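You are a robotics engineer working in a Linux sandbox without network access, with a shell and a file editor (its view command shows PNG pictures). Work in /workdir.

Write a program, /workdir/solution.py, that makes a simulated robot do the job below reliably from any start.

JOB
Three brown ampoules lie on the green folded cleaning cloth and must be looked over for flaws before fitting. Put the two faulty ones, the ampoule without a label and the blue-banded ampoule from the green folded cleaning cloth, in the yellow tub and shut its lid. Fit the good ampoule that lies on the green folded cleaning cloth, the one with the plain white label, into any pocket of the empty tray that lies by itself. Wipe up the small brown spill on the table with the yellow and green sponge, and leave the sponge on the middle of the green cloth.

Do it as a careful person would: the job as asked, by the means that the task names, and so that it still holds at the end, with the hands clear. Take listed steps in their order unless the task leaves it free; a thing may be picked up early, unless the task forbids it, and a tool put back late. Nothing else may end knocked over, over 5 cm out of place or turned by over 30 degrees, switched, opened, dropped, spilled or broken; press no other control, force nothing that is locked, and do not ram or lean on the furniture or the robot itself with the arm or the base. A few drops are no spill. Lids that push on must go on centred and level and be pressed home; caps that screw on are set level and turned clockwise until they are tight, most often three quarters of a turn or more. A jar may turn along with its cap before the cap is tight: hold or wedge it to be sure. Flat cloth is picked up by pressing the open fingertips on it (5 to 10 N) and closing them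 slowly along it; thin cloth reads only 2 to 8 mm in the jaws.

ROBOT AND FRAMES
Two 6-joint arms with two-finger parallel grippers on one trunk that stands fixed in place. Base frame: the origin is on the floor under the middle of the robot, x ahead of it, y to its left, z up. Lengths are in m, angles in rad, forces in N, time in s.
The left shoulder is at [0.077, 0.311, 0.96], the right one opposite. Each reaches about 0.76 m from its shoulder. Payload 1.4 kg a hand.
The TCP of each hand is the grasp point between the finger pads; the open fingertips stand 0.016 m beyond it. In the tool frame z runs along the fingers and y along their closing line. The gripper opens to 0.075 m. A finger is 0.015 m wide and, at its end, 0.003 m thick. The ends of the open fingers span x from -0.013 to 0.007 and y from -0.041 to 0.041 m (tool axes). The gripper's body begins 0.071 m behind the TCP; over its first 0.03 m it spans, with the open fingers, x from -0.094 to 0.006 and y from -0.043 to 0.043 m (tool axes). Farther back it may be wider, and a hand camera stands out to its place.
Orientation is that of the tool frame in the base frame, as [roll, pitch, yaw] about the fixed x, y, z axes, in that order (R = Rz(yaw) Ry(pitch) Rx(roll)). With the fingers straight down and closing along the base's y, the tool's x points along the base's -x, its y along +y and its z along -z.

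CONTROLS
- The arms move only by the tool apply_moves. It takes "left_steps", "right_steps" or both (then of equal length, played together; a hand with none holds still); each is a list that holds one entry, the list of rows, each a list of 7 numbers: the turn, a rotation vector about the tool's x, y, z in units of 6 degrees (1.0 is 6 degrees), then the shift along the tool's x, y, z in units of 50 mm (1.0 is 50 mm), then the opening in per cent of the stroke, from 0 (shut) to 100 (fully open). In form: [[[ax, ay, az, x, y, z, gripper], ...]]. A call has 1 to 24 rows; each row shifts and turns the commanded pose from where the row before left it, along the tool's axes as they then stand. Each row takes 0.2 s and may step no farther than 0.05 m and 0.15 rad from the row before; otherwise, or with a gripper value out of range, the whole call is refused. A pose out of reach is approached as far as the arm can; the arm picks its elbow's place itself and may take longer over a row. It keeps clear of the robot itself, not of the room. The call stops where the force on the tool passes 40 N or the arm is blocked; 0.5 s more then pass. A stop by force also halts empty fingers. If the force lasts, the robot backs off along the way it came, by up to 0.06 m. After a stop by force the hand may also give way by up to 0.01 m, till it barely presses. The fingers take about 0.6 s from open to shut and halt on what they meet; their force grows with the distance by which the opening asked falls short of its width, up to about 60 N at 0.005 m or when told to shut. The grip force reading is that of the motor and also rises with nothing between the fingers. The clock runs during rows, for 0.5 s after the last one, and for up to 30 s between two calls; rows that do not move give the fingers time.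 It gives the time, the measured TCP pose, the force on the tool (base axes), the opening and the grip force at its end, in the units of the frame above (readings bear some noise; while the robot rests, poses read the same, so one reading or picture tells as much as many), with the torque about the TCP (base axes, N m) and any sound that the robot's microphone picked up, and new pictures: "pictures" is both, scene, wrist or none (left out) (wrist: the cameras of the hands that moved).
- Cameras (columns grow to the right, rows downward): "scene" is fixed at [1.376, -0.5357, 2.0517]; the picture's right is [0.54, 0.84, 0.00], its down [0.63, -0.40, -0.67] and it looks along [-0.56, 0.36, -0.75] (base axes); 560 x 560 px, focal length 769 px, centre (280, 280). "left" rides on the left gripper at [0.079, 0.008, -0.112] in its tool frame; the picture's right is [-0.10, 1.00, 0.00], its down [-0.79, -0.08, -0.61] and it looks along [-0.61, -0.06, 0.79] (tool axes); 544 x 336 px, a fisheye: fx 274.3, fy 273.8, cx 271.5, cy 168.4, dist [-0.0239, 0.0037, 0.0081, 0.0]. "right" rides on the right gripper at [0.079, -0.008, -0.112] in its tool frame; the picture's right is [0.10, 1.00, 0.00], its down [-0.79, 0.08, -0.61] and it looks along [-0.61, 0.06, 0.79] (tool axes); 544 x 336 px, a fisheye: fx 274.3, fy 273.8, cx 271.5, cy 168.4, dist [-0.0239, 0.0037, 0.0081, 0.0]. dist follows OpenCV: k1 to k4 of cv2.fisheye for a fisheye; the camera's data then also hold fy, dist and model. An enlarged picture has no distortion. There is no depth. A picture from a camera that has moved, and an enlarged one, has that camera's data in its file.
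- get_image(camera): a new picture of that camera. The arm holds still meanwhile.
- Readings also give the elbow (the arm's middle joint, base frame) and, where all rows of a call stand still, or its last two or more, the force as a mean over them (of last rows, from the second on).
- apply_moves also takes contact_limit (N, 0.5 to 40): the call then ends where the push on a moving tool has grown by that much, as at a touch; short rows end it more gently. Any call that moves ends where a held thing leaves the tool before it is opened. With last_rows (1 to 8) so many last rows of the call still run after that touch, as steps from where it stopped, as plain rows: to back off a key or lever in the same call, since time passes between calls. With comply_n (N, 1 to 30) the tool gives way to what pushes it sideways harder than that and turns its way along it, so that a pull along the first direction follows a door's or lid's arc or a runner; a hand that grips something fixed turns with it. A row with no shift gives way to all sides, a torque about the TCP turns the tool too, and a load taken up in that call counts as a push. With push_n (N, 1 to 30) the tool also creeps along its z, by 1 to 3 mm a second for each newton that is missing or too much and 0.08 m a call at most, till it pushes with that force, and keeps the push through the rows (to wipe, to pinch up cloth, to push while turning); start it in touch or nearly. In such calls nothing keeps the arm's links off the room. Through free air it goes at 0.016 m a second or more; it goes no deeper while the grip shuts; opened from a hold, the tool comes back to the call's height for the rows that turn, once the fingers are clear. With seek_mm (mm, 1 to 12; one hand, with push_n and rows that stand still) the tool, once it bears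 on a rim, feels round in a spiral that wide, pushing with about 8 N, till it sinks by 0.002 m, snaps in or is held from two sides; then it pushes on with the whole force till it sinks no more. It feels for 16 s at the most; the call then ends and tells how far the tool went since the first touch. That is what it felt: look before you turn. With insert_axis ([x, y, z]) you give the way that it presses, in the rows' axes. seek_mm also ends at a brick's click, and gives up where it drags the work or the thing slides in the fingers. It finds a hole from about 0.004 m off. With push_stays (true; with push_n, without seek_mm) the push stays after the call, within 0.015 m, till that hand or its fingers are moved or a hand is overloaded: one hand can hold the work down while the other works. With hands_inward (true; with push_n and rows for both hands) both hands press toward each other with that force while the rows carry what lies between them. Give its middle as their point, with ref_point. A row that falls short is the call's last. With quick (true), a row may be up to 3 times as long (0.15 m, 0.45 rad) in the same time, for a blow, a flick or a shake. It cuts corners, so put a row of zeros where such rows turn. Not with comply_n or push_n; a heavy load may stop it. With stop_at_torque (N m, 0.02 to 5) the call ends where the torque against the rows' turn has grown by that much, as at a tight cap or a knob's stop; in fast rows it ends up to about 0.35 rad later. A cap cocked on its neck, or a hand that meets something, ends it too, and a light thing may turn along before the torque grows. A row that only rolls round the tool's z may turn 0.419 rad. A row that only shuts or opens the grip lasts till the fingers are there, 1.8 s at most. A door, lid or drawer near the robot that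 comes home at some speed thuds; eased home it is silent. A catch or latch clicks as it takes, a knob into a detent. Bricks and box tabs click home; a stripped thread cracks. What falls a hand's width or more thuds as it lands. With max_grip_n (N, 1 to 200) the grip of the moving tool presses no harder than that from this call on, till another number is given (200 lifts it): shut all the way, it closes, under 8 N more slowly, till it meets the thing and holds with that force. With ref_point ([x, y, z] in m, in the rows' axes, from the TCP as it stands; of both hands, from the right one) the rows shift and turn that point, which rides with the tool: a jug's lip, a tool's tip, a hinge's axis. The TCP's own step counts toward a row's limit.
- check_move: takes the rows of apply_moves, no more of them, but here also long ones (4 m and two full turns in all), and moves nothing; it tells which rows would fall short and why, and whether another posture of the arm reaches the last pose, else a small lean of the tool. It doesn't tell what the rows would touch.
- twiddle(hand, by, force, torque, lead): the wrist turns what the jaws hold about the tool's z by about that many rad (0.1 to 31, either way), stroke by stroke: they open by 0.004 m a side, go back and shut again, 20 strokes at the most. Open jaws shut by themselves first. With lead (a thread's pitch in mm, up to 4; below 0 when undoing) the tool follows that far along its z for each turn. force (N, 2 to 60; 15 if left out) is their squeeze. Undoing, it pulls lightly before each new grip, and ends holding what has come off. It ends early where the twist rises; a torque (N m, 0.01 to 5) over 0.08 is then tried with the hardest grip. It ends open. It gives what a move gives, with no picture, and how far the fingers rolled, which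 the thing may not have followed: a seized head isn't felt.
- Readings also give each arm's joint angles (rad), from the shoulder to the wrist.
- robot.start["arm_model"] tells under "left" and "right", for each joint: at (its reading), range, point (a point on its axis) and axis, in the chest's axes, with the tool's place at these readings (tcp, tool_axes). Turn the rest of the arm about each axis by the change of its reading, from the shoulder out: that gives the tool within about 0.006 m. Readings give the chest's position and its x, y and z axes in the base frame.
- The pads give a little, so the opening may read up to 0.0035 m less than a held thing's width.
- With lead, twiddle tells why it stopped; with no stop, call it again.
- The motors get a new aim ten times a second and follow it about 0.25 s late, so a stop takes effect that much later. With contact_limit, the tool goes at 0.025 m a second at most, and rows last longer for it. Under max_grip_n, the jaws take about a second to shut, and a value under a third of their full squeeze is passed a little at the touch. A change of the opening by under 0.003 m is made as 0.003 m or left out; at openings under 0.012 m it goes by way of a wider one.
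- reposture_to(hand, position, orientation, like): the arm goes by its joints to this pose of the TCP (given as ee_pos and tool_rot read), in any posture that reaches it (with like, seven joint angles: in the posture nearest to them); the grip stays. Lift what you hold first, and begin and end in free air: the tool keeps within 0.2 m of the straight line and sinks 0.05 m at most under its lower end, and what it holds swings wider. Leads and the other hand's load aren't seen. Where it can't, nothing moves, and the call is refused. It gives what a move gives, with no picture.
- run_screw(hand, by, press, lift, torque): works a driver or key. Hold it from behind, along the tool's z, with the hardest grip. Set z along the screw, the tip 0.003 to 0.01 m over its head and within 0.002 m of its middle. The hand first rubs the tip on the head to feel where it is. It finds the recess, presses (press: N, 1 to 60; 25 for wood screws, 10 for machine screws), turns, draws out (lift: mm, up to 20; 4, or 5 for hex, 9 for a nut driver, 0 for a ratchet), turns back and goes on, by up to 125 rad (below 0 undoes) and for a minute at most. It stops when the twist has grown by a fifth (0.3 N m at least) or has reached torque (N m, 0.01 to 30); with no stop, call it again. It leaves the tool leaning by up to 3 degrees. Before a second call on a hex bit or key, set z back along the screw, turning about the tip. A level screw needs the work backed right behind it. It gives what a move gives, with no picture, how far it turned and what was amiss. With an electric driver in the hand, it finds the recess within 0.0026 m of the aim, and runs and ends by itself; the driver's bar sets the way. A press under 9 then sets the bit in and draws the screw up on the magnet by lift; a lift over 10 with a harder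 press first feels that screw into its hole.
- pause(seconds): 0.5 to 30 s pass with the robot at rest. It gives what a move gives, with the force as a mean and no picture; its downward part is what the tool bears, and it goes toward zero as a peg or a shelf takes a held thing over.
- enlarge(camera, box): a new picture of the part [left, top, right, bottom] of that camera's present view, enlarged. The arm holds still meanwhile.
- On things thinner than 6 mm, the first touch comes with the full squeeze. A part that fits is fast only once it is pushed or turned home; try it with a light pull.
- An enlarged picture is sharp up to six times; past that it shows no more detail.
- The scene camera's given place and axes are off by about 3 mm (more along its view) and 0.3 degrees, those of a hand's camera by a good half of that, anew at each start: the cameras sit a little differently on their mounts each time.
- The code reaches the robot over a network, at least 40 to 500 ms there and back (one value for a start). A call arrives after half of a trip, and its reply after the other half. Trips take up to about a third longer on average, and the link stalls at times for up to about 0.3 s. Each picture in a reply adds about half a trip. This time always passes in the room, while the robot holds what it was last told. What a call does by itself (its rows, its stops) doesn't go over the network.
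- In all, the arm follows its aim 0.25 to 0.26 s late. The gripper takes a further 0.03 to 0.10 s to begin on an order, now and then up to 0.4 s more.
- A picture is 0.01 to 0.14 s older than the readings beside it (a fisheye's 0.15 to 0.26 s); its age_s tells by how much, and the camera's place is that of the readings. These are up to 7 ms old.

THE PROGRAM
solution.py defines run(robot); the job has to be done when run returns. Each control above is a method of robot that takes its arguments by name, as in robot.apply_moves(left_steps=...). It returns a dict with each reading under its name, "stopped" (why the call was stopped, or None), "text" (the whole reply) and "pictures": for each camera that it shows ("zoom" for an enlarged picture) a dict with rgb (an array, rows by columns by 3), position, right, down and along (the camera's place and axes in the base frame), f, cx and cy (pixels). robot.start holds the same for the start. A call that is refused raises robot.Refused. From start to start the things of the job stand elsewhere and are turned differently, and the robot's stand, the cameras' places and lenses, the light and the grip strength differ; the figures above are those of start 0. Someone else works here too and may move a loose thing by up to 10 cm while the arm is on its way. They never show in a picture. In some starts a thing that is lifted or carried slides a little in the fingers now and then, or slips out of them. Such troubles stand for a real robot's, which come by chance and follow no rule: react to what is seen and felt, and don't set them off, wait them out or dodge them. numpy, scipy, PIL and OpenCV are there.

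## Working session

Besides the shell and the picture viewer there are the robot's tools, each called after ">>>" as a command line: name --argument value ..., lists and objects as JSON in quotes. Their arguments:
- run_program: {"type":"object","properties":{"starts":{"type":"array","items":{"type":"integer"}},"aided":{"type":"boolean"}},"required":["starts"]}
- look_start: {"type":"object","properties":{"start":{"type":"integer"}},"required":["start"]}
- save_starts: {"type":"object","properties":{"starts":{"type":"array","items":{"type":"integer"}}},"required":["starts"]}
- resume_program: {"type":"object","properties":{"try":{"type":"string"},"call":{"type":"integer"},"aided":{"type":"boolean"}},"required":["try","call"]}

Start 0 reads:
time_s: 0.0
left_ee_pos: [0.2663, 0.4612, 1.0099]
left_tool_rot: [3.129, 0.0, -3.138]
left_wrist_force: [0.7, 0.4, -0.1]
left_ft_torque: [0.03, 0.03, -0.01]
left_opening: 0.075
left_grip_force: 0.0
left_joint angles: [-0.567, 0.098, 0.0, 1.606, 1.435, 1.581, -0.564]
left_elbow: [0.0979, 0.3241, 1.223]
right_ee_pos: [0.3066, -0.1301, 1.0116]
right_tool_rot: [3.135, 0.002, -3.14]
right_wrist_force: [-0.5, -1.3, -0.2]
right_ft_torque: [0.0, -0.01, 0.03]
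right_opening: 0.075
right_grip_force: 0.0
right_joint angles: [0.527, 0.253, 0.0, 1.414, 1.47, 1.566, 0.525]
right_elbow: [0.1341, -0.257, 1.216]
chest position: [-0.0002, -0.0, 0.9602]
chest axes: [[1.0, -0.0002, 0.0], [0.0002, 1.0, 0.0], [0.0, 0.0, 1.0]]
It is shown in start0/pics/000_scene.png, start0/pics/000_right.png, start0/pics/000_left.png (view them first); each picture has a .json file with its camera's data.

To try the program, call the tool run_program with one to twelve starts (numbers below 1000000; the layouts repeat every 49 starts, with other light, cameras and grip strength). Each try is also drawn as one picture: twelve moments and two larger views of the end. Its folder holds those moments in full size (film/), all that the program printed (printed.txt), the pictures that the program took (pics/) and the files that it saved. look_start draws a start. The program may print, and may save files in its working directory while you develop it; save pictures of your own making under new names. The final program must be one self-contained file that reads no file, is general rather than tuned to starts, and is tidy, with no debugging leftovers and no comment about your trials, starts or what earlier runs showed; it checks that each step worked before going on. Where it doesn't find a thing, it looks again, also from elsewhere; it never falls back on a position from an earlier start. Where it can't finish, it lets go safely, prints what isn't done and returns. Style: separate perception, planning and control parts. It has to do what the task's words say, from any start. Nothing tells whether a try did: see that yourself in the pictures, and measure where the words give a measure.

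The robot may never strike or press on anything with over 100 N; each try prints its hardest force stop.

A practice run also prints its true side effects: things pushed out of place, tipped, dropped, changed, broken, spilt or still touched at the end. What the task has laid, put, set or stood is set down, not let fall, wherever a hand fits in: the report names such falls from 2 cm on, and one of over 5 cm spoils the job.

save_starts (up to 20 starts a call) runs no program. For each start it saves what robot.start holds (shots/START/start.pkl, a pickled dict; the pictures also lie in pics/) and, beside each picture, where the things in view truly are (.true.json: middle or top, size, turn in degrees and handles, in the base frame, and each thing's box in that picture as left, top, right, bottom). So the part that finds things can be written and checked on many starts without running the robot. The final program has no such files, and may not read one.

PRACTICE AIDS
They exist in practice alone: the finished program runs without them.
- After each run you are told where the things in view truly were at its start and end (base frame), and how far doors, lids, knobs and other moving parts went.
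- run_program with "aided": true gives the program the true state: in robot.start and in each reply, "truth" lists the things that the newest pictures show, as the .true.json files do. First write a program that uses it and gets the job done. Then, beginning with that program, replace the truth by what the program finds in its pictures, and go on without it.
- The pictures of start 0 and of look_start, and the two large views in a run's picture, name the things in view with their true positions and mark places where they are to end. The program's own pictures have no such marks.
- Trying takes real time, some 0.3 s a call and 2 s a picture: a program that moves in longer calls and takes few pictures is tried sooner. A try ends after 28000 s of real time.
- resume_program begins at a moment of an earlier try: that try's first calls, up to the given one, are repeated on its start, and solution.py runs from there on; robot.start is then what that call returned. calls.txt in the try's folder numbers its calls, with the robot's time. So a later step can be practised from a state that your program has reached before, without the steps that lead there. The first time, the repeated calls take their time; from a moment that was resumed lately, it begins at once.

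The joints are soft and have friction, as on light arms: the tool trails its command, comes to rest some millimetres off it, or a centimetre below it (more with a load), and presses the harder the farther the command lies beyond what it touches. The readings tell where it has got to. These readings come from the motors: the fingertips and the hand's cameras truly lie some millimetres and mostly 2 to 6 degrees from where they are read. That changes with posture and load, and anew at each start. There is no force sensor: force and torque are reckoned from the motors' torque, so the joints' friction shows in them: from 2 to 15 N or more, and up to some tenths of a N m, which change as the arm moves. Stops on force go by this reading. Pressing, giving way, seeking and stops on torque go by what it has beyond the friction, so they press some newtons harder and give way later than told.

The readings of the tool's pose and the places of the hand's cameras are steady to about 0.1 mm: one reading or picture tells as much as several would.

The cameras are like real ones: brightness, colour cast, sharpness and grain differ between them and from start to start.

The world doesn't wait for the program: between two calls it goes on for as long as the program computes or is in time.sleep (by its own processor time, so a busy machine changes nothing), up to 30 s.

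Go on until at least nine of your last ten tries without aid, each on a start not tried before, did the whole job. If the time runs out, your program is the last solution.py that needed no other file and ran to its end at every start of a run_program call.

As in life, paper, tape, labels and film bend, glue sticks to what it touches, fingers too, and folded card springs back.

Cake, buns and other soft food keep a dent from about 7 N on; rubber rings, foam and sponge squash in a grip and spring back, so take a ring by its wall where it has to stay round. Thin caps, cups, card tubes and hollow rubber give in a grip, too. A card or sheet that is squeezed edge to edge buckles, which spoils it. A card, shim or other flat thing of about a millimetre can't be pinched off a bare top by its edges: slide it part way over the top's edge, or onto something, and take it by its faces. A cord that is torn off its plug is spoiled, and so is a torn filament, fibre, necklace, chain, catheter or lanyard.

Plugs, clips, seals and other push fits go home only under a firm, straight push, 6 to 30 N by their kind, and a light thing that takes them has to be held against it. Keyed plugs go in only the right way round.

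```bash
cd /workdir; ls -laR . | head -50; for f in start0/pics/*.json; do echo $f; cat $f; echo; done; nproc; free -g; python3 -V; pip list 2>/dev/null
```

```text
.:
total 16
drwxr-xr-x  4 agent agent 4096 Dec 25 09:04 .
drwxr-xr-x 22 root  root  4096 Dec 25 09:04 ..
drwxr-xr-x  2 agent agent 4096 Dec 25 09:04 pics
drwxr-xr-x  3 agent agent 4096 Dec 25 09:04 start0

./pics:
total 8
drwxr-xr-x 2 agent agent 4096 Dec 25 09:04 .
drwxr-xr-x 4 agent agent 4096 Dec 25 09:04 ..

./start0:
total 12
drwxr-xr-x 3 agent agent 4096 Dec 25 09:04 .
drwxr-xr-x 4 agent agent 4096 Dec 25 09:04 ..
drwxr-xr-x 2 agent agent 4096 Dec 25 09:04 pics

./start0/pics:
total 1084
drwxr-xr-x 2 agent agent   4096 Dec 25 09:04 .
drwxr-xr-x 3 agent agent   4096 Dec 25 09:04 ..
-rw-r--r-- 1 agent agent    272 Jan  1  1970 000_left.json
-rw-r--r-- 1 agent agent 276696 Jan  1  1970 000_left.png
-rw-r--r-- 1 agent agent    269 Jan  1  1970 000_right.json
-rw-r--r-- 1 agent agent 277773 Jan  1  1970 000_right.png
-rw-r--r-- 1 agent agent    196 Jan  1  1970 000_scene.json
-rw-r--r-- 1 agent agent 531900 Jan  1  1970 000_scene.png
start0/pics/000_left.json
{"position": [0.1874, 0.4681, 1.1219], "right": [0.0943, 0.9955, 0.0113], "down": [0.7871, -0.0814, 0.6114], "along": [0.6096, -0.0488, -0.7913], "f": 274.3, "cx": 271.5, "cy": 168.4, "fy": 273.8, "dist": [-0.0239, 0.0037, 0.0081, 0.0], "model": "fisheye", "age_s": 0.194}
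start0/pics/000_right.json
{"position": [0.2257, -0.1387, 1.1237], "right": [-0.0994, 0.995, 0.007], "down": [0.7855, 0.0741, 0.6144], "along": [0.6108, 0.0665, -0.789], "f": 274.3, "cx": 271.5, "cy": 168.4, "fy": 273.8, "dist": [-0.0239, 0.0037, 0.0081, 0.0], "model": "fisheye", "age_s": 0.191}
start0/pics/000_scene.json
{"position": [1.376, -0.5357, 2.0517], "right": [0.5368, 0.8437, 0.0], "down": [0.6293, -0.4004, -0.6661], "along": [-0.562, 0.3576, -0.7459], "f": 769.3, "cx": 280.0, "cy": 280.0, "age_s": 0.044}
2
               total        used        free      shared  buff/cache   available
Mem:               3           0           3           0           0           3
Swap:              0           0           0
Python 3.13.15
```

View /workdir/start0/pics/000_scene.png

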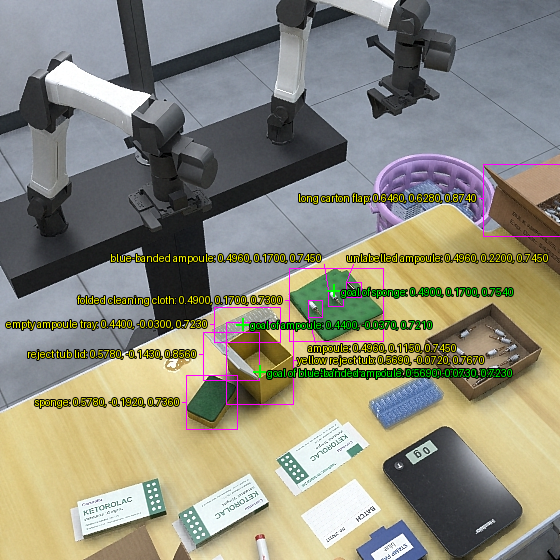

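View /workdir/start0/pics/000_right.png

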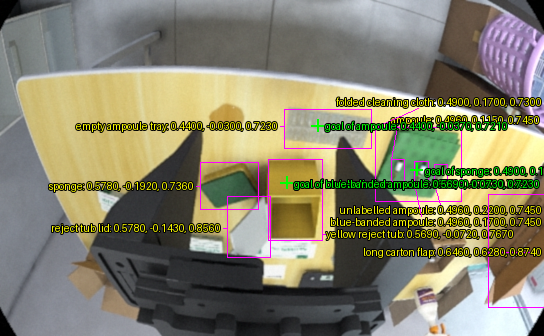

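View /workdir/start0/pics/000_left.png

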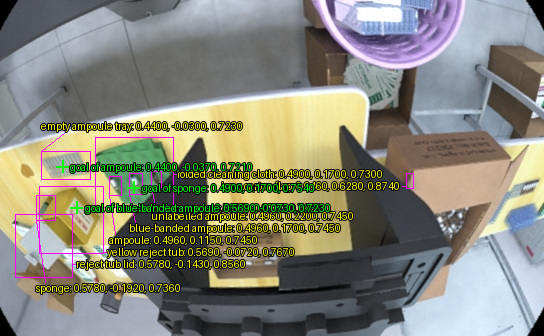

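>>> save_starts --starts '[0,1,2,3,4,5,6,7,8,9,10,11,12,13,14,15,16,17,18,19]'

```text
shots/0: start.pkl, pics/000_scene.true.json, pics/000_right.true.json, pics/000_left.true.json
shots/1: start.pkl, pics/000_scene.true.json, pics/000_right.true.json, pics/000_left.true.json
shots/2: start.pkl, pics/000_scene.true.json, pics/000_right.true.json, pics/000_left.true.json
shots/3: start.pkl, pics/000_scene.true.json, pics/000_right.true.json, pics/000_left.true.json
shots/4: start.pkl, pics/000_scene.true.json, pics/000_right.true.json, pics/000_left.true.json
shots/5: start.pkl, pics/000_scene.true.json, pics/000_right.true.json, pics/000_left.true.json
shots/6: start.pkl, pics/000_scene.true.json, pics/000_right.true.json, pics/000_left.true.json
shots/7: start.pkl, pics/000_scene.true.json, pics/000_right.true.json, pics/000_left.true.json
shots/8: start.pkl, pics/000_scene.true.json, pics/000_right.true.json, pics/000_left.true.json
shots/9: start.pkl, pics/000_scene.true.json, pics/000_right.true.json, pics/000_left.true.json
shots/10: start.pkl, pics/000_scene.true.json, pics/000_right.true.json, pics/000_left.true.json
shots/11: start.pkl, pics/000_scene.true.json, pics/000_right.true.json, pics/000_left.true.json
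shots/12: start.pkl, pics/000_scene.true.json, pics/000_right.true.json, pics/000_left.true.json
shots/13: start.pkl, pics/000_scene.true.json, pics/000_right.true.json, pics/000_left.true.json
shots/14: start.pkl, pics/000_scene.true.json, pics/000_right.true.json, pics/000_left.true.json
shots/15: start.pkl, pics/000_scene.true.json, pics/000_right.true.json, pics/000_left.true.json
shots/16: start.pkl, pics/000_scene.true.json, pics/000_right.true.json, pics/000_left.true.json
shots/17: start.pkl, pics/000_scene.true.json, pics/000_right.true.json, pics/000_left.true.json
shots/18: start.pkl, pics/000_scene.true.json, pics/000_right.true.json, pics/000_left.true.json
shots/19: start.pkl, pics/000_scene.true.json, pics/000_right.true.json, pics/000_left.true.json
```

```bash
cd /workdir; python3 -c "
import numpy, scipy, PIL, cv2
print(numpy.__version__, scipy.__version__, PIL.__version__, cv2.__version__)
import pkgutil
print([m.name for m in pkgutil.iter_modules() if 'site-packages' in str(m.module_finder)])
"; ls -R shots | head -40
```

```text
2.3.5 1.16.1 12.3.0 4.12.0
['OpenGL', 'PIL', 'absl', 'etils', 'fsspec', 'glfw', 'importlib_resources', 'mujoco', 'numpy', 'scipy', 'typing_extensions', 'zipp']
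shots:
0
1
10
11
12
13
14
15
16
17
18
19
2
3
4
5
6
7
8
9

shots/0:
pics
start.pkl

shots/0/pics:
000_left.json
000_left.png
000_left.true.json
000_right.json
000_right.png
000_right.true.json
000_scene.json
000_scene.png
000_scene.true.json

shots/1:
pics
start.pkl
```

```bash
cd /workdir; cat shots/0/pics/000_scene.true.json; echo; python3 -c "
import pickle
s=pickle.load(open('shots/0/start.pkl','rb'))
for k,v in s.items():
    if k=='pictures':
        for c,p in v.items(): print(c,{kk:(vv.shape if hasattr(vv,'shape') and vv.ndim>1 else vv) for kk,vv in p.items()})
    else: print(k,repr(v))
"
```

```text
{"time_s": 0.0, "things": [{"name": "unlabelled ampoule", "centre": [0.496, 0.22, 0.745], "size": [0.01, 0.05, 0.011], "yaw": -90.0, "tilt": 0, "foot_top_z": [0.74, 0.751], "box": [346, 282, 361, 297]}, {"name": "yellow reject tub", "top": [0.569, -0.073, 0.723], "size": [0.1, 0.075], "yaw": -173.0}, {"name": "blue-banded ampoule", "centre": [0.496, 0.17, 0.745], "size": [0.01, 0.05, 0.011], "yaw": -90.0, "tilt": 0, "foot_top_z": [0.74, 0.751], "box": [328, 290, 343, 306]}, {"name": "reject tub lid", "centre": [0.578, -0.143, 0.856], "handles": [[0.581, -0.167, 0.899]], "moves": "turns", "axis": [0.99, 0.13, 0.0], "pivot": [0.575, -0.117, 0.815], "now": 120.2, "shut_open": [0.0, 125.0], "box": [203, 332, 259, 380]}, {"name": "ampoule", "centre": [0.496, 0.115, 0.745], "size": [0.01, 0.05, 0.011], "yaw": -90.0, "tilt": 0, "foot_top_z": [0.74, 0.751], "box": [308, 300, 322, 317]}, {"name": "empty ampoule tray", "top": [0.44, -0.03, 0.721], "size": [0.128, 0.052], "yaw": -90.0}, {"name": "sponge", "centre": [0.578, -0.192, 0.736], "corners": [[0.626, -0.216, 0.723], [0.582, -0.138, 0.723], [0.53, -0.168, 0.723], [0.574, -0.246, 0.749]], "top_z": 0.752, "box": [186, 375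, 237, 429]}, {"name": "folded cleaning cloth", "centre": [0.49, 0.17, 0.73], "size": [0.161, 0.168, 0.02], "yaw": -90.0, "tilt": 0, "foot_top_z": [0.719, 0.741], "box": [289, 268, 383, 341]}, {"name": "empty ampoule tray", "centre": [0.44, -0.03, 0.723], "size": [0.142, 0.06, 0.007], "yaw": -90.0, "tilt": 0, "foot_top_z": [0.72, 0.727], "box": [214, 307, 280, 342]}, {"name": "yellow reject tub", "centre": [0.569, -0.072, 0.767], "size": [0.11, 0.087, 0.095], "yaw": -173.0, "tilt": 0, "foot_top_z": [0.72, 0.815], "box": [226, 322, 293, 404]}, {"name": "long carton flap", "centre": [0.646, 0.628, 0.874], "handles": [[0.646, 0.596, 0.915]], "moves": "turns", "axis": [1.0, 0.0, 0.0], "pivot": [0.646, 0.667, 0.824], "now": 128.0, "shut_open": [0.0, 170.0], "box": [483, 164, 560, 236]}]}
stopped None
text 'time_s: 0.0\nleft_ee_pos: [0.2663, 0.4612, 1.0099]\nleft_tool_rot: [3.129, 0.0, -3.138]\nleft_wrist_force: [0.7, 0.4, -0.1]\nleft_ft_torque: [0.03, 0.03, -0.01]\nleft_opening: 0.075\nleft_grip_force: 0.0\nleft_joint angles: [-0.567, 0.098, 0.0, 1.606, 1.435, 1.581, -0.564]\nleft_elbow: [0.0979, 0.3241, 1.223]\nright_ee_pos: [0.3066, -0.1301, 1.0116]\nright_tool_rot: [3.135, 0.002, -3.14]\nright_wrist_force: [-0.5, -1.3, -0.2]\nright_ft_torque: [0.0, -0.01, 0.03]\nright_opening: 0.075\nright_grip_force: 0.0\nright_joint angles: [0.527, 0.253, 0.0, 1.414, 1.47, 1.566, 0.525]\nright_elbow: [0.1341, -0.257, 1.216]\nchest position: [-0.0002, -0.0, 0.9602]\nchest axes: [[1.0, -0.0002, 0.0], [0.0002, 1.0, 0.0], [0.0, 0.0, 1.0]]'
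time_s 0.0
left_ee_pos [0.2663, 0.4612, 1.0099]
left_tool_rot [3.129, 0.0, -3.138]
left_wrist_force [0.7, 0.4, -0.1]
left_ft_torque [0.03, 0.03, -0.01]
left_opening 0.075
left_grip_force 0.0
left_joint angles [-0.567, 0.098, 0.0, 1.606, 1.435, 1.581, -0.564]
left_elbow [0.0979, 0.3241, 1.223]
right_ee_pos [0.3066, -0.1301, 1.0116]
right_tool_rot [3.135, 0.002, -3.14]
right_wrist_force [-0.5, -1.3, -0.2]
right_ft_torque [0.0, -0.01, 0.03]
right_opening 0.075
right_grip_force 0.0
right_joint angles [0.527, 0.253, 0.0, 1.414, 1.47, 1.566, 0.525]
right_elbow [0.1341, -0.257, 1.216]
chest position [-0.0002, -0.0, 0.9602]
chest axes [[1.0, -0.0002, 0.0], [0.0002, 1.0, 0.0], [0.0, 0.0, 1.0]]
scene {'position': array([ 1.376 , -0.5357,  2.0517]), 'right': array([0.5368, 0.8437, 0.    ]), 'down': array([ 0.6293, -0.4004, -0.6661]), 'along': array([-0.562 ,  0.3576, -0.7459]), 'f': 769.3, 'cx': 280.0, 'cy': 280.0, 'age_s': 0.044, 'rgb': (560, 560, 3)}
right {'position': array([ 0.2257, -0.1387,  1.1237]), 'right': array([-0.0994,  0.995 ,  0.007 ]), 'down': array([0.7855, 0.0741, 0.6144]), 'along': array([ 0.6108,  0.0665, -0.789 ]), 'f': 274.3, 'cx': 271.5, 'cy': 168.4, 'fy': 273.8, 'dist': array([-0.0239,  0.0037,  0.0081,  0.    ]), 'model': 'fisheye', 'age_s': 0.191, 'rgb': (336, 544, 3)}
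left {'position': array([0.1874, 0.4681, 1.1219]), 'right': array([0.0943, 0.9955, 0.0113]), 'down': array([ 0.7871, -0.0814,  0.6114]), 'along': array([ 0.6096, -0.0488, -0.7913]), 'f': 274.3, 'cx': 271.5, 'cy': 168.4, 'fy': 273.8, 'dist': array([-0.0239,  0.0037,  0.0081,  0.    ]), 'model': 'fisheye', 'age_s': 0.194, 'rgb': (336, 544, 3)}
arm_model {'left': {'at': [-0.56776, 0.09704, 0.0, 1.60483, 1.43396, 1.58092, -0.56444], 'range': [[-2.58309, 3.01942], [-1.53589, 2.05949], [0.0, 0.0], [0.03491, 3.05433], [-1.53589, 1.53589], [0.03491, 3.10669], [-2.05949, 2.05949]], 'point': [[0.06, 0.3, -0.0409], [0.0769, 0.3107, 0.0], [0.0769, 0.3107, 0.0], [0.0984, 0.3245, 0.2628], [0.3098, 0.4593, 0.2902], [0.3435, 0.4808, 0.2164], [0.3102, 0.46, 0.1809]], 'axis': [[0.0, 0.0, -1.0], [-0.5377, 0.8431, 0.0], [0.0, 0.0, 0.0], [-0.5377, 0.8431, 0.0], [-0.5377, 0.8431, 0.0], [0.8431, 0.5377, 0.0058], [0.0006, -0.0117, 0.9999]], 'slides': [False, False, False, False, False, False, False], 'tcp': [0.2661, 0.4614, 0.05], 'tool_axes': [[-1.0, -0.0033, 0.0006], [-0.0032, 0.9999, 0.0117], [-0.0006, 0.0117, -0.9999]]}, 'right': {'at': [0.52657, 0.25255, 0.0, 1.41441, 1.46992, 1.56521, 0.52482], 'range': [[-2.58309, 3.01942], [-1.53589, 2.05949], [0.0, 0.0], [0.03491, 3.05433], [-1.53589, 1.53589], [0.03491, 3.10669], [-2.05949, 2.05949]], 'point': [[0.06, -0.3, -0.0409], [0.0773, -0.2899, 0.0], [0.0773, -0.2899, 0.0], [0.1343, -0.2568, 0.2556], [0.3501, -0.1313, 0.2919], [0.3846, -0.1113, 0.218], [0.3505, -0.1309, 0.1826]], 'axis': [[0.0, 0.0, 1.0], [-0.5026, 0.8645, 0.0], [0.0, 0.0, 0.0], [-0.5026, 0.8645, 0.0], [-0.5026, 0.8645, 0.0], [-0.8645, -0.5026, -0.0048], [0.0014, 0.0072, -1.0]], 'slides': [False, False, False, False, False, False, False], 'tcp': [0.3066, -0.13, 0.0515], 'tool_axes':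 [[-1.0, -0.0019, -0.0014], [-0.0019, 1.0, 0.0072], [0.0014, 0.0072, -1.0]]}}
```

View /workdir/shots/0/pics/000_scene.png

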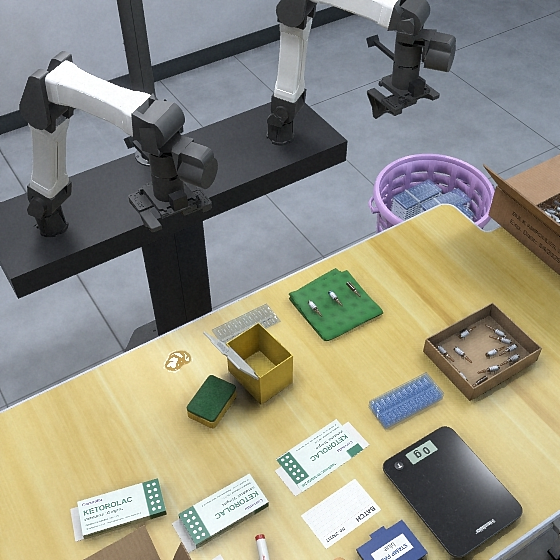

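>>> save_starts --starts '[20,21,22,23,24,25,26,27,28,29,30,31,32,33,34,35,36,37,38,39]'

```text
shots/20: start.pkl, pics/000_scene.true.json, pics/000_right.true.json, pics/000_left.true.json
shots/21: start.pkl, pics/000_scene.true.json, pics/000_right.true.json, pics/000_left.true.json
shots/22: start.pkl, pics/000_scene.true.json, pics/000_right.true.json, pics/000_left.true.json
shots/23: start.pkl, pics/000_scene.true.json, pics/000_right.true.json, pics/000_left.true.json
shots/24: start.pkl, pics/000_scene.true.json, pics/000_right.true.json, pics/000_left.true.json
shots/25: start.pkl, pics/000_scene.true.json, pics/000_right.true.json, pics/000_left.true.json
shots/26: start.pkl, pics/000_scene.true.json, pics/000_right.true.json, pics/000_left.true.json
shots/27: start.pkl, pics/000_scene.true.json, pics/000_right.true.json, pics/000_left.true.json
shots/28: start.pkl, pics/000_scene.true.json, pics/000_right.true.json, pics/000_left.true.json
shots/29: start.pkl, pics/000_scene.true.json, pics/000_right.true.json, pics/000_left.true.json
shots/30: start.pkl, pics/000_scene.true.json, pics/000_right.true.json, pics/000_left.true.json
shots/31: start.pkl, pics/000_scene.true.json, pics/000_right.true.json, pics/000_left.true.json
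shots/32: start.pkl, pics/000_scene.true.json, pics/000_right.true.json, pics/000_left.true.json
shots/33: start.pkl, pics/000_scene.true.json, pics/000_right.true.json, pics/000_left.true.json
shots/34: start.pkl, pics/000_scene.true.json, pics/000_right.true.json, pics/000_left.true.json
shots/35: start.pkl, pics/000_scene.true.json, pics/000_right.true.json, pics/000_left.true.json
shots/36: start.pkl, pics/000_scene.true.json, pics/000_right.true.json, pics/000_left.true.json
shots/37: start.pkl, pics/000_scene.true.json, pics/000_right.true.json, pics/000_left.true.json
shots/38: start.pkl, pics/000_scene.true.json, pics/000_right.true.json, pics/000_left.true.json
shots/39: start.pkl, pics/000_scene.true.json, pics/000_right.true.json, pics/000_left.true.json
```

>>> save_starts --starts '[40,41,42,43,44,45,46,47,48]'

```text
shots/40: start.pkl, pics/000_scene.true.json, pics/000_right.true.json, pics/000_left.true.json
shots/41: start.pkl, pics/000_scene.true.json, pics/000_right.true.json, pics/000_left.true.json
shots/42: start.pkl, pics/000_scene.true.json, pics/000_right.true.json, pics/000_left.true.json
shots/43: start.pkl, pics/000_scene.true.json, pics/000_right.true.json, pics/000_left.true.json
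shots/44: start.pkl, pics/000_scene.true.json, pics/000_right.true.json, pics/000_left.true.json
shots/45: start.pkl, pics/000_scene.true.json, pics/000_right.true.json, pics/000_left.true.json
shots/46: start.pkl, pics/000_scene.true.json, pics/000_right.true.json, pics/000_left.true.json
shots/47: start.pkl, pics/000_scene.true.json, pics/000_right.true.json, pics/000_left.true.json
shots/48: start.pkl, pics/000_scene.true.json, pics/000_right.true.json, pics/000_left.true.json
```

```bash
cd /workdir; mkdir -p view tools; cat > tools/sheet.py <<'EOF'
import cv2, numpy as np, sys
def sheet(files, cols, out, scale=1.0, labels=None, crop=None):
    ims=[]
    for i,f in enumerate(files):
        im=cv2.imread(f) if isinstance(f,str) else f
        if crop: im=im[crop[1]:crop[3],crop[0]:crop[2]]
        if scale!=1: im=cv2.resize(im,None,fx=scale,fy=scale,interpolation=cv2.INTER_CUBIC if scale>1 else cv2.INTER_AREA)
        im=im.copy()
        if labels: cv2.putText(im,str(labels[i]),(4,18),cv2.FONT_HERSHEY_SIMPLEX,0.6,(0,0,255),2)
        ims.append(im)
    h=max(i.shape[0] for i in ims); w=max(i.shape[1] for i in ims)
    rows=(len(ims)+cols-1)//cols
    S=np.zeros((rows*h,cols*w,3),np.uint8)
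    for i,im in enumerate(ims):
        r,c=divmod(i,cols); S[r*h:r*h+im.shape[0],c*w:c*w+im.shape[1]]=im
    cv2.imwrite(out,S)
EOF
python3 -c "
import sys; sys.path.insert(0,'tools')
from sheet import sheet
for k in range(4):
    ids=list(range(k*12+1,k*12+13))
    sheet([f'shots/{i}/pics/000_scene.png' for i in ids],4,f'view/s{k}.png',scale=0.85,labels=ids)
"
python3 - <<'EOF'
import json,pickle,numpy as np
for i in range(49):
    t=json.load(open(f'/workdir/shots/{i}/pics/000_scene.true.json'))['things']
    d={}
    for x in t:
        if 'top' in x: continue
        d[x['name']]=x
    def f(n):
        x=d.get(n)
        if not x: return '--'
        return '(%.3f %.3f %.3f y%s)'%(*x['centre'],x.get('yaw'))
    print(i,'cloth',f('folded cleaning cloth'),'amp',f('ampoule'),'tray',f('empty ampoule tray'),'tub',f('yellow reject tub'),'sp',f('sponge'),'lid',d.get('reject tub lid',{}).get('now'))
EOF
```

```text
0 cloth (0.490 0.170 0.730 y-90.0) amp (0.496 0.115 0.745 y-90.0) tray (0.440 -0.030 0.723 y-90.0) tub (0.569 -0.072 0.767 y-173.0) sp (0.578 -0.192 0.736 yNone) lid 120.2
1 cloth (0.440 0.170 0.730 y-90.0) amp (0.446 0.115 0.745 y-90.0) tray (0.390 -0.030 0.723 y-90.0) tub (0.490 -0.100 0.767 y-95.0) sp (0.466 -0.340 0.736 yNone) lid 120.2
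2 cloth (0.440 0.170 0.730 y-90.0) amp (0.446 0.115 0.745 y-90.0) tray (0.390 -0.030 0.723 y-90.0) tub (0.532 -0.073 0.767 y-61.0) sp (0.490 -0.333 0.736 yNone) lid 120.2
3 cloth (0.390 0.120 0.730 y-90.0) amp (0.508 0.728 0.784 y27.0) tray (0.340 -0.080 0.723 y-90.0) tub (0.482 -0.089 0.767 y180.0) sp (0.477 -0.367 0.736 yNone) lid 120.2
4 cloth (0.390 0.220 0.730 y-90.0) amp (0.396 0.165 0.745 y-90.0) tray (0.340 0.020 0.723 y-90.0) tub (0.445 0.013 0.767 y-84.0) sp (0.584 -0.127 0.736 yNone) lid 120.2
5 cloth (0.440 0.170 0.730 y-90.0) amp (0.446 0.115 0.745 y-90.0) tray (0.390 -0.030 0.723 y-90.0) tub (0.496 -0.065 0.767 y-169.0) sp (0.625 -0.231 0.736 yNone) lid 120.2
6 cloth (0.440 0.170 0.730 y-90.0) amp (0.446 0.115 0.745 y-90.0) tray (0.390 -0.030 0.723 y-90.0) tub (0.610 -0.073 0.767 y37.0) sp (0.512 -0.287 0.736 yNone) lid 120.2
7 cloth (0.490 0.170 0.730 y-90.0) amp (0.496 0.115 0.745 y-90.0) tray (0.440 -0.030 0.723 y-90.0) tub (0.581 -0.060 0.767 y155.0) sp (0.625 -0.235 0.736 yNone) lid 120.2
8 cloth (0.440 0.170 0.730 y-90.0) amp (0.446 0.115 0.745 y-90.0) tray (0.390 -0.030 0.723 y-90.0) tub (0.606 -0.027 0.767 y86.0) sp (0.534 -0.289 0.736 yNone) lid 120.2
9 cloth (0.390 0.170 0.730 y-90.0) amp (0.508 0.715 0.782 y-106.0) tray (0.340 -0.030 0.723 y-90.0) tub (0.573 -0.065 0.767 y-95.0) sp (0.592 -0.223 0.736 yNone) lid 120.2
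10 cloth (0.440 0.120 0.730 y-90.0) amp (0.446 0.065 0.745 y-90.0) tray (0.390 -0.080 0.723 y-90.0) tub (0.591 -0.126 0.767 y43.0) sp (0.549 -0.300 0.736 yNone) lid 120.2
11 cloth (0.490 0.220 0.730 y-90.0) amp (0.496 0.165 0.745 y-90.0) tray (0.440 0.020 0.723 y-90.0) tub -- sp (0.578 -0.147 0.736 yNone) lid 120.2
12 cloth (0.440 0.220 0.730 y-90.0) amp (0.446 0.165 0.745 y-90.0) tray (0.390 0.020 0.723 y-90.0) tub (0.516 0.018 0.767 y-46.0) sp (0.581 -0.228 0.736 yNone) lid 120.2
13 cloth (0.390 0.170 0.730 y-90.0) amp (0.396 0.115 0.745 y-90.0) tray (0.340 -0.030 0.723 y-90.0) tub (0.584 -0.040 0.767 y-84.0) sp (0.548 -0.211 0.736 yNone) lid 120.2
14 cloth (0.390 0.120 0.730 y-90.0) amp (0.508 0.728 0.784 y27.0) tray (0.340 -0.080 0.723 y-90.0) tub (0.497 -0.165 0.767 y170.0) sp (0.497 -0.281 0.736 yNone) lid 120.2
15 cloth (0.440 0.170 0.730 y-90.0) amp (0.446 0.115 0.745 y-90.0) tray (0.390 -0.030 0.723 y-90.0) tub (0.541 -0.085 0.767 y-41.0) sp (0.542 -0.256 0.736 yNone) lid 120.2
16 cloth (0.390 0.220 0.730 y-90.0) amp (0.396 0.165 0.745 y-90.0) tray (0.340 0.020 0.723 y-90.0) tub (0.582 -0.053 0.768 y-118.0) sp (0.560 -0.212 0.736 yNone) lid 120.0
17 cloth (0.390 0.170 0.730 y-90.0) amp (0.396 0.115 0.745 y-90.0) tray (0.340 -0.030 0.723 y-90.0) tub (0.568 0.031 0.767 y-63.0) sp (0.450 -0.185 0.736 yNone) lid 120.2
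18 cloth (0.490 0.220 0.730 y-90.0) amp (0.496 0.165 0.745 y-90.0) tray (0.440 0.020 0.723 y-90.0) tub (0.563 0.046 0.767 y172.0) sp (0.619 -0.251 0.736 yNone) lid 120.2
19 cloth (0.490 0.220 0.730 y-90.0) amp (0.496 0.165 0.745 y-90.0) tray (0.440 0.020 0.723 y-90.0) tub -- sp (0.567 -0.266 0.736 yNone) lid 120.2
20 cloth (0.490 0.170 0.730 y-90.0) amp (0.496 0.115 0.745 y-90.0) tray (0.440 -0.030 0.723 y-90.0) tub (0.659 -0.094 0.767 y-159.0) sp (0.592 -0.279 0.736 yNone) lid 120.2
21 cloth (0.490 0.170 0.730 y-90.0) amp (0.496 0.115 0.745 y-90.0) tray (0.440 -0.030 0.723 y-90.0) tub -- sp (0.604 -0.175 0.736 yNone) lid 120.2
22 cloth (0.440 0.120 0.730 y-90.0) amp (0.446 0.065 0.745 y-90.0) tray (0.390 -0.080 0.723 y-90.0) tub (0.535 -0.139 0.767 y-103.0) sp (0.538 -0.294 0.736 yNone) lid 120.2
23 cloth (0.390 0.170 0.730 y-90.0) amp (0.396 0.115 0.745 y-90.0) tray (0.340 -0.030 0.723 y-90.0) tub (0.550 -0.011 0.767 y-82.0) sp (0.549 -0.202 0.736 yNone) lid 120.2
24 cloth (0.490 0.120 0.730 y-90.0) amp (0.496 0.065 0.745 y-90.0) tray (0.440 -0.080 0.723 y-90.0) tub -- sp (0.618 -0.322 0.736 yNone) lid 120.2
25 cloth (0.490 0.220 0.730 y-90.0) amp (0.496 0.165 0.745 y-90.0) tray (0.440 0.020 0.723 y-90.0) tub (0.639 -0.040 0.767 y145.0) sp (0.628 -0.237 0.736 yNone) lid 120.2
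26 cloth (0.390 0.220 0.730 y-90.0) amp (0.396 0.165 0.745 y-90.0) tray (0.340 0.020 0.723 y-90.0) tub (0.582 -0.076 0.767 y-104.0) sp (0.597 -0.219 0.736 yNone) lid 120.2
27 cloth (0.390 0.220 0.730 y-90.0) amp (0.396 0.165 0.745 y-90.0) tray (0.340 0.020 0.723 y-90.0) tub (0.443 -0.024 0.767 y86.0) sp (0.474 -0.221 0.736 yNone) lid 120.2
28 cloth (0.440 0.170 0.730 y-90.0) amp (0.446 0.115 0.745 y-90.0) tray (0.390 -0.030 0.723 y-90.0) tub (0.578 -0.026 0.767 y80.0) sp (0.568 -0.194 0.736 yNone) lid 120.2
29 cloth (0.390 0.170 0.730 y-90.0) amp (0.396 0.115 0.745 y-90.0) tray (0.340 -0.030 0.723 y-90.0) tub (0.494 -0.106 0.767 y124.0) sp (0.460 -0.362 0.736 yNone) lid 120.2
30 cloth (0.390 0.170 0.730 y-90.0) amp (0.396 0.115 0.745 y-90.0) tray (0.340 -0.030 0.723 y-90.0) tub (0.464 -0.189 0.767 y90.0) sp (0.422 -0.356 0.736 yNone) lid 120.2
31 cloth (0.490 0.120 0.730 y-90.0) amp (0.496 0.065 0.745 y-90.0) tray (0.440 -0.080 0.723 y-90.0) tub (0.591 -0.092 0.767 y-103.0) sp (0.570 -0.252 0.736 yNone) lid 120.2
32 cloth (0.390 0.220 0.730 y-90.0) amp (0.396 0.165 0.745 y-90.0) tray (0.340 0.020 0.723 y-90.0) tub (0.528 -0.043 0.767 y-82.0) sp (0.416 -0.303 0.736 yNone) lid 120.2
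33 cloth (0.390 0.120 0.730 y-90.0) amp (0.508 0.728 0.784 y27.0) tray (0.340 -0.080 0.723 y-90.0) tub (0.548 -0.159 0.767 y-37.0) sp (0.462 -0.391 0.736 yNone) lid 120.2
34 cloth (0.390 0.120 0.730 y-90.0) amp (0.508 0.728 0.784 y27.0) tray (0.340 -0.080 0.723 y-90.0) tub (0.530 -0.071 0.767 y68.0) sp (0.462 -0.236 0.736 yNone) lid 120.2
35 cloth (0.440 0.170 0.730 y-90.0) amp (0.446 0.115 0.745 y-90.0) tray (0.390 -0.030 0.723 y-90.0) tub (0.542 -0.039 0.767 y107.0) sp (0.509 -0.297 0.736 yNone) lid 120.2
36 cloth (0.490 0.170 0.730 y-90.0) amp (0.496 0.115 0.745 y-90.0) tray (0.440 -0.030 0.723 y-90.0) tub (0.627 -0.087 0.767 y-129.0) sp (0.481 -0.319 0.736 yNone) lid 120.2
37 cloth (0.440 0.220 0.730 y-90.0) amp (0.446 0.165 0.745 y-90.0) tray (0.390 0.020 0.723 y-90.0) tub (0.544 0.009 0.767 y148.0) sp (0.617 -0.208 0.736 yNone) lid 120.2
38 cloth (0.440 0.120 0.730 y-90.0) amp (0.446 0.065 0.745 y-90.0) tray (0.390 -0.080 0.723 y-90.0) tub (0.566 -0.161 0.767 y6.0) sp (0.526 -0.368 0.736 yNone) lid 120.2
39 cloth (0.390 0.170 0.730 y-90.0) amp (0.396 0.115 0.745 y-90.0) tray (0.340 -0.030 0.723 y-90.0) tub (0.548 -0.047 0.767 y89.0) sp (0.455 -0.184 0.736 yNone) lid 120.2
40 cloth (0.440 0.220 0.730 y-90.0) amp (0.446 0.165 0.745 y-90.0) tray (0.390 0.020 0.723 y-90.0) tub (0.558 -0.029 0.767 y132.0) sp (0.514 -0.210 0.736 yNone) lid 120.2
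41 cloth (0.440 0.170 0.730 y-90.0) amp (0.446 0.115 0.745 y-90.0) tray (0.390 -0.030 0.723 y-90.0) tub (0.603 -0.080 0.767 y57.0) sp (0.616 -0.293 0.736 yNone) lid 120.2
42 cloth (0.490 0.120 0.730 y-90.0) amp (0.496 0.065 0.745 y-90.0) tray (0.440 -0.080 0.723 y-90.0) tub -- sp (0.601 -0.282 0.736 yNone) lid 120.2
43 cloth (0.490 0.120 0.730 y-90.0) amp (0.496 0.065 0.745 y-90.0) tray (0.440 -0.080 0.723 y-90.0) tub (0.606 -0.093 0.767 y117.0) sp (0.568 -0.400 0.736 yNone) lid 120.2
44 cloth (0.490 0.170 0.730 y-90.0) amp (0.496 0.115 0.745 y-90.0) tray (0.440 -0.030 0.723 y-90.0) tub (0.583 -0.037 0.767 y-3.0) sp (0.688 -0.294 0.736 yNone) lid 120.2
45 cloth (0.390 0.120 0.730 y-90.0) amp (0.520 0.735 0.778 y99.0) tray (0.340 -0.080 0.723 y-90.0) tub (0.488 -0.066 0.767 y-17.0) sp (0.528 -0.212 0.736 yNone) lid 120.2
46 cloth (0.390 0.170 0.730 y-90.0) amp (0.396 0.115 0.745 y-90.0) tray (0.340 -0.030 0.723 y-90.0) tub (0.494 -0.028 0.767 y-59.0) sp (0.488 -0.245 0.736 yNone) lid 120.2
47 cloth (0.390 0.220 0.730 y-90.0) amp (0.396 0.165 0.745 y-90.0) tray (0.340 0.020 0.723 y-90.0) tub (0.551 -0.006 0.767 y-86.0) sp (0.550 -0.202 0.736 yNone) lid 120.2
48 cloth (0.440 0.220 0.730 y-90.0) amp (0.446 0.165 0.745 y-90.0) tray (0.390 0.020 0.723 y-90.0) tub (0.606 0.063 0.767 y178.0) sp (0.530 -0.275 0.736 yNone) lid 120.2
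```

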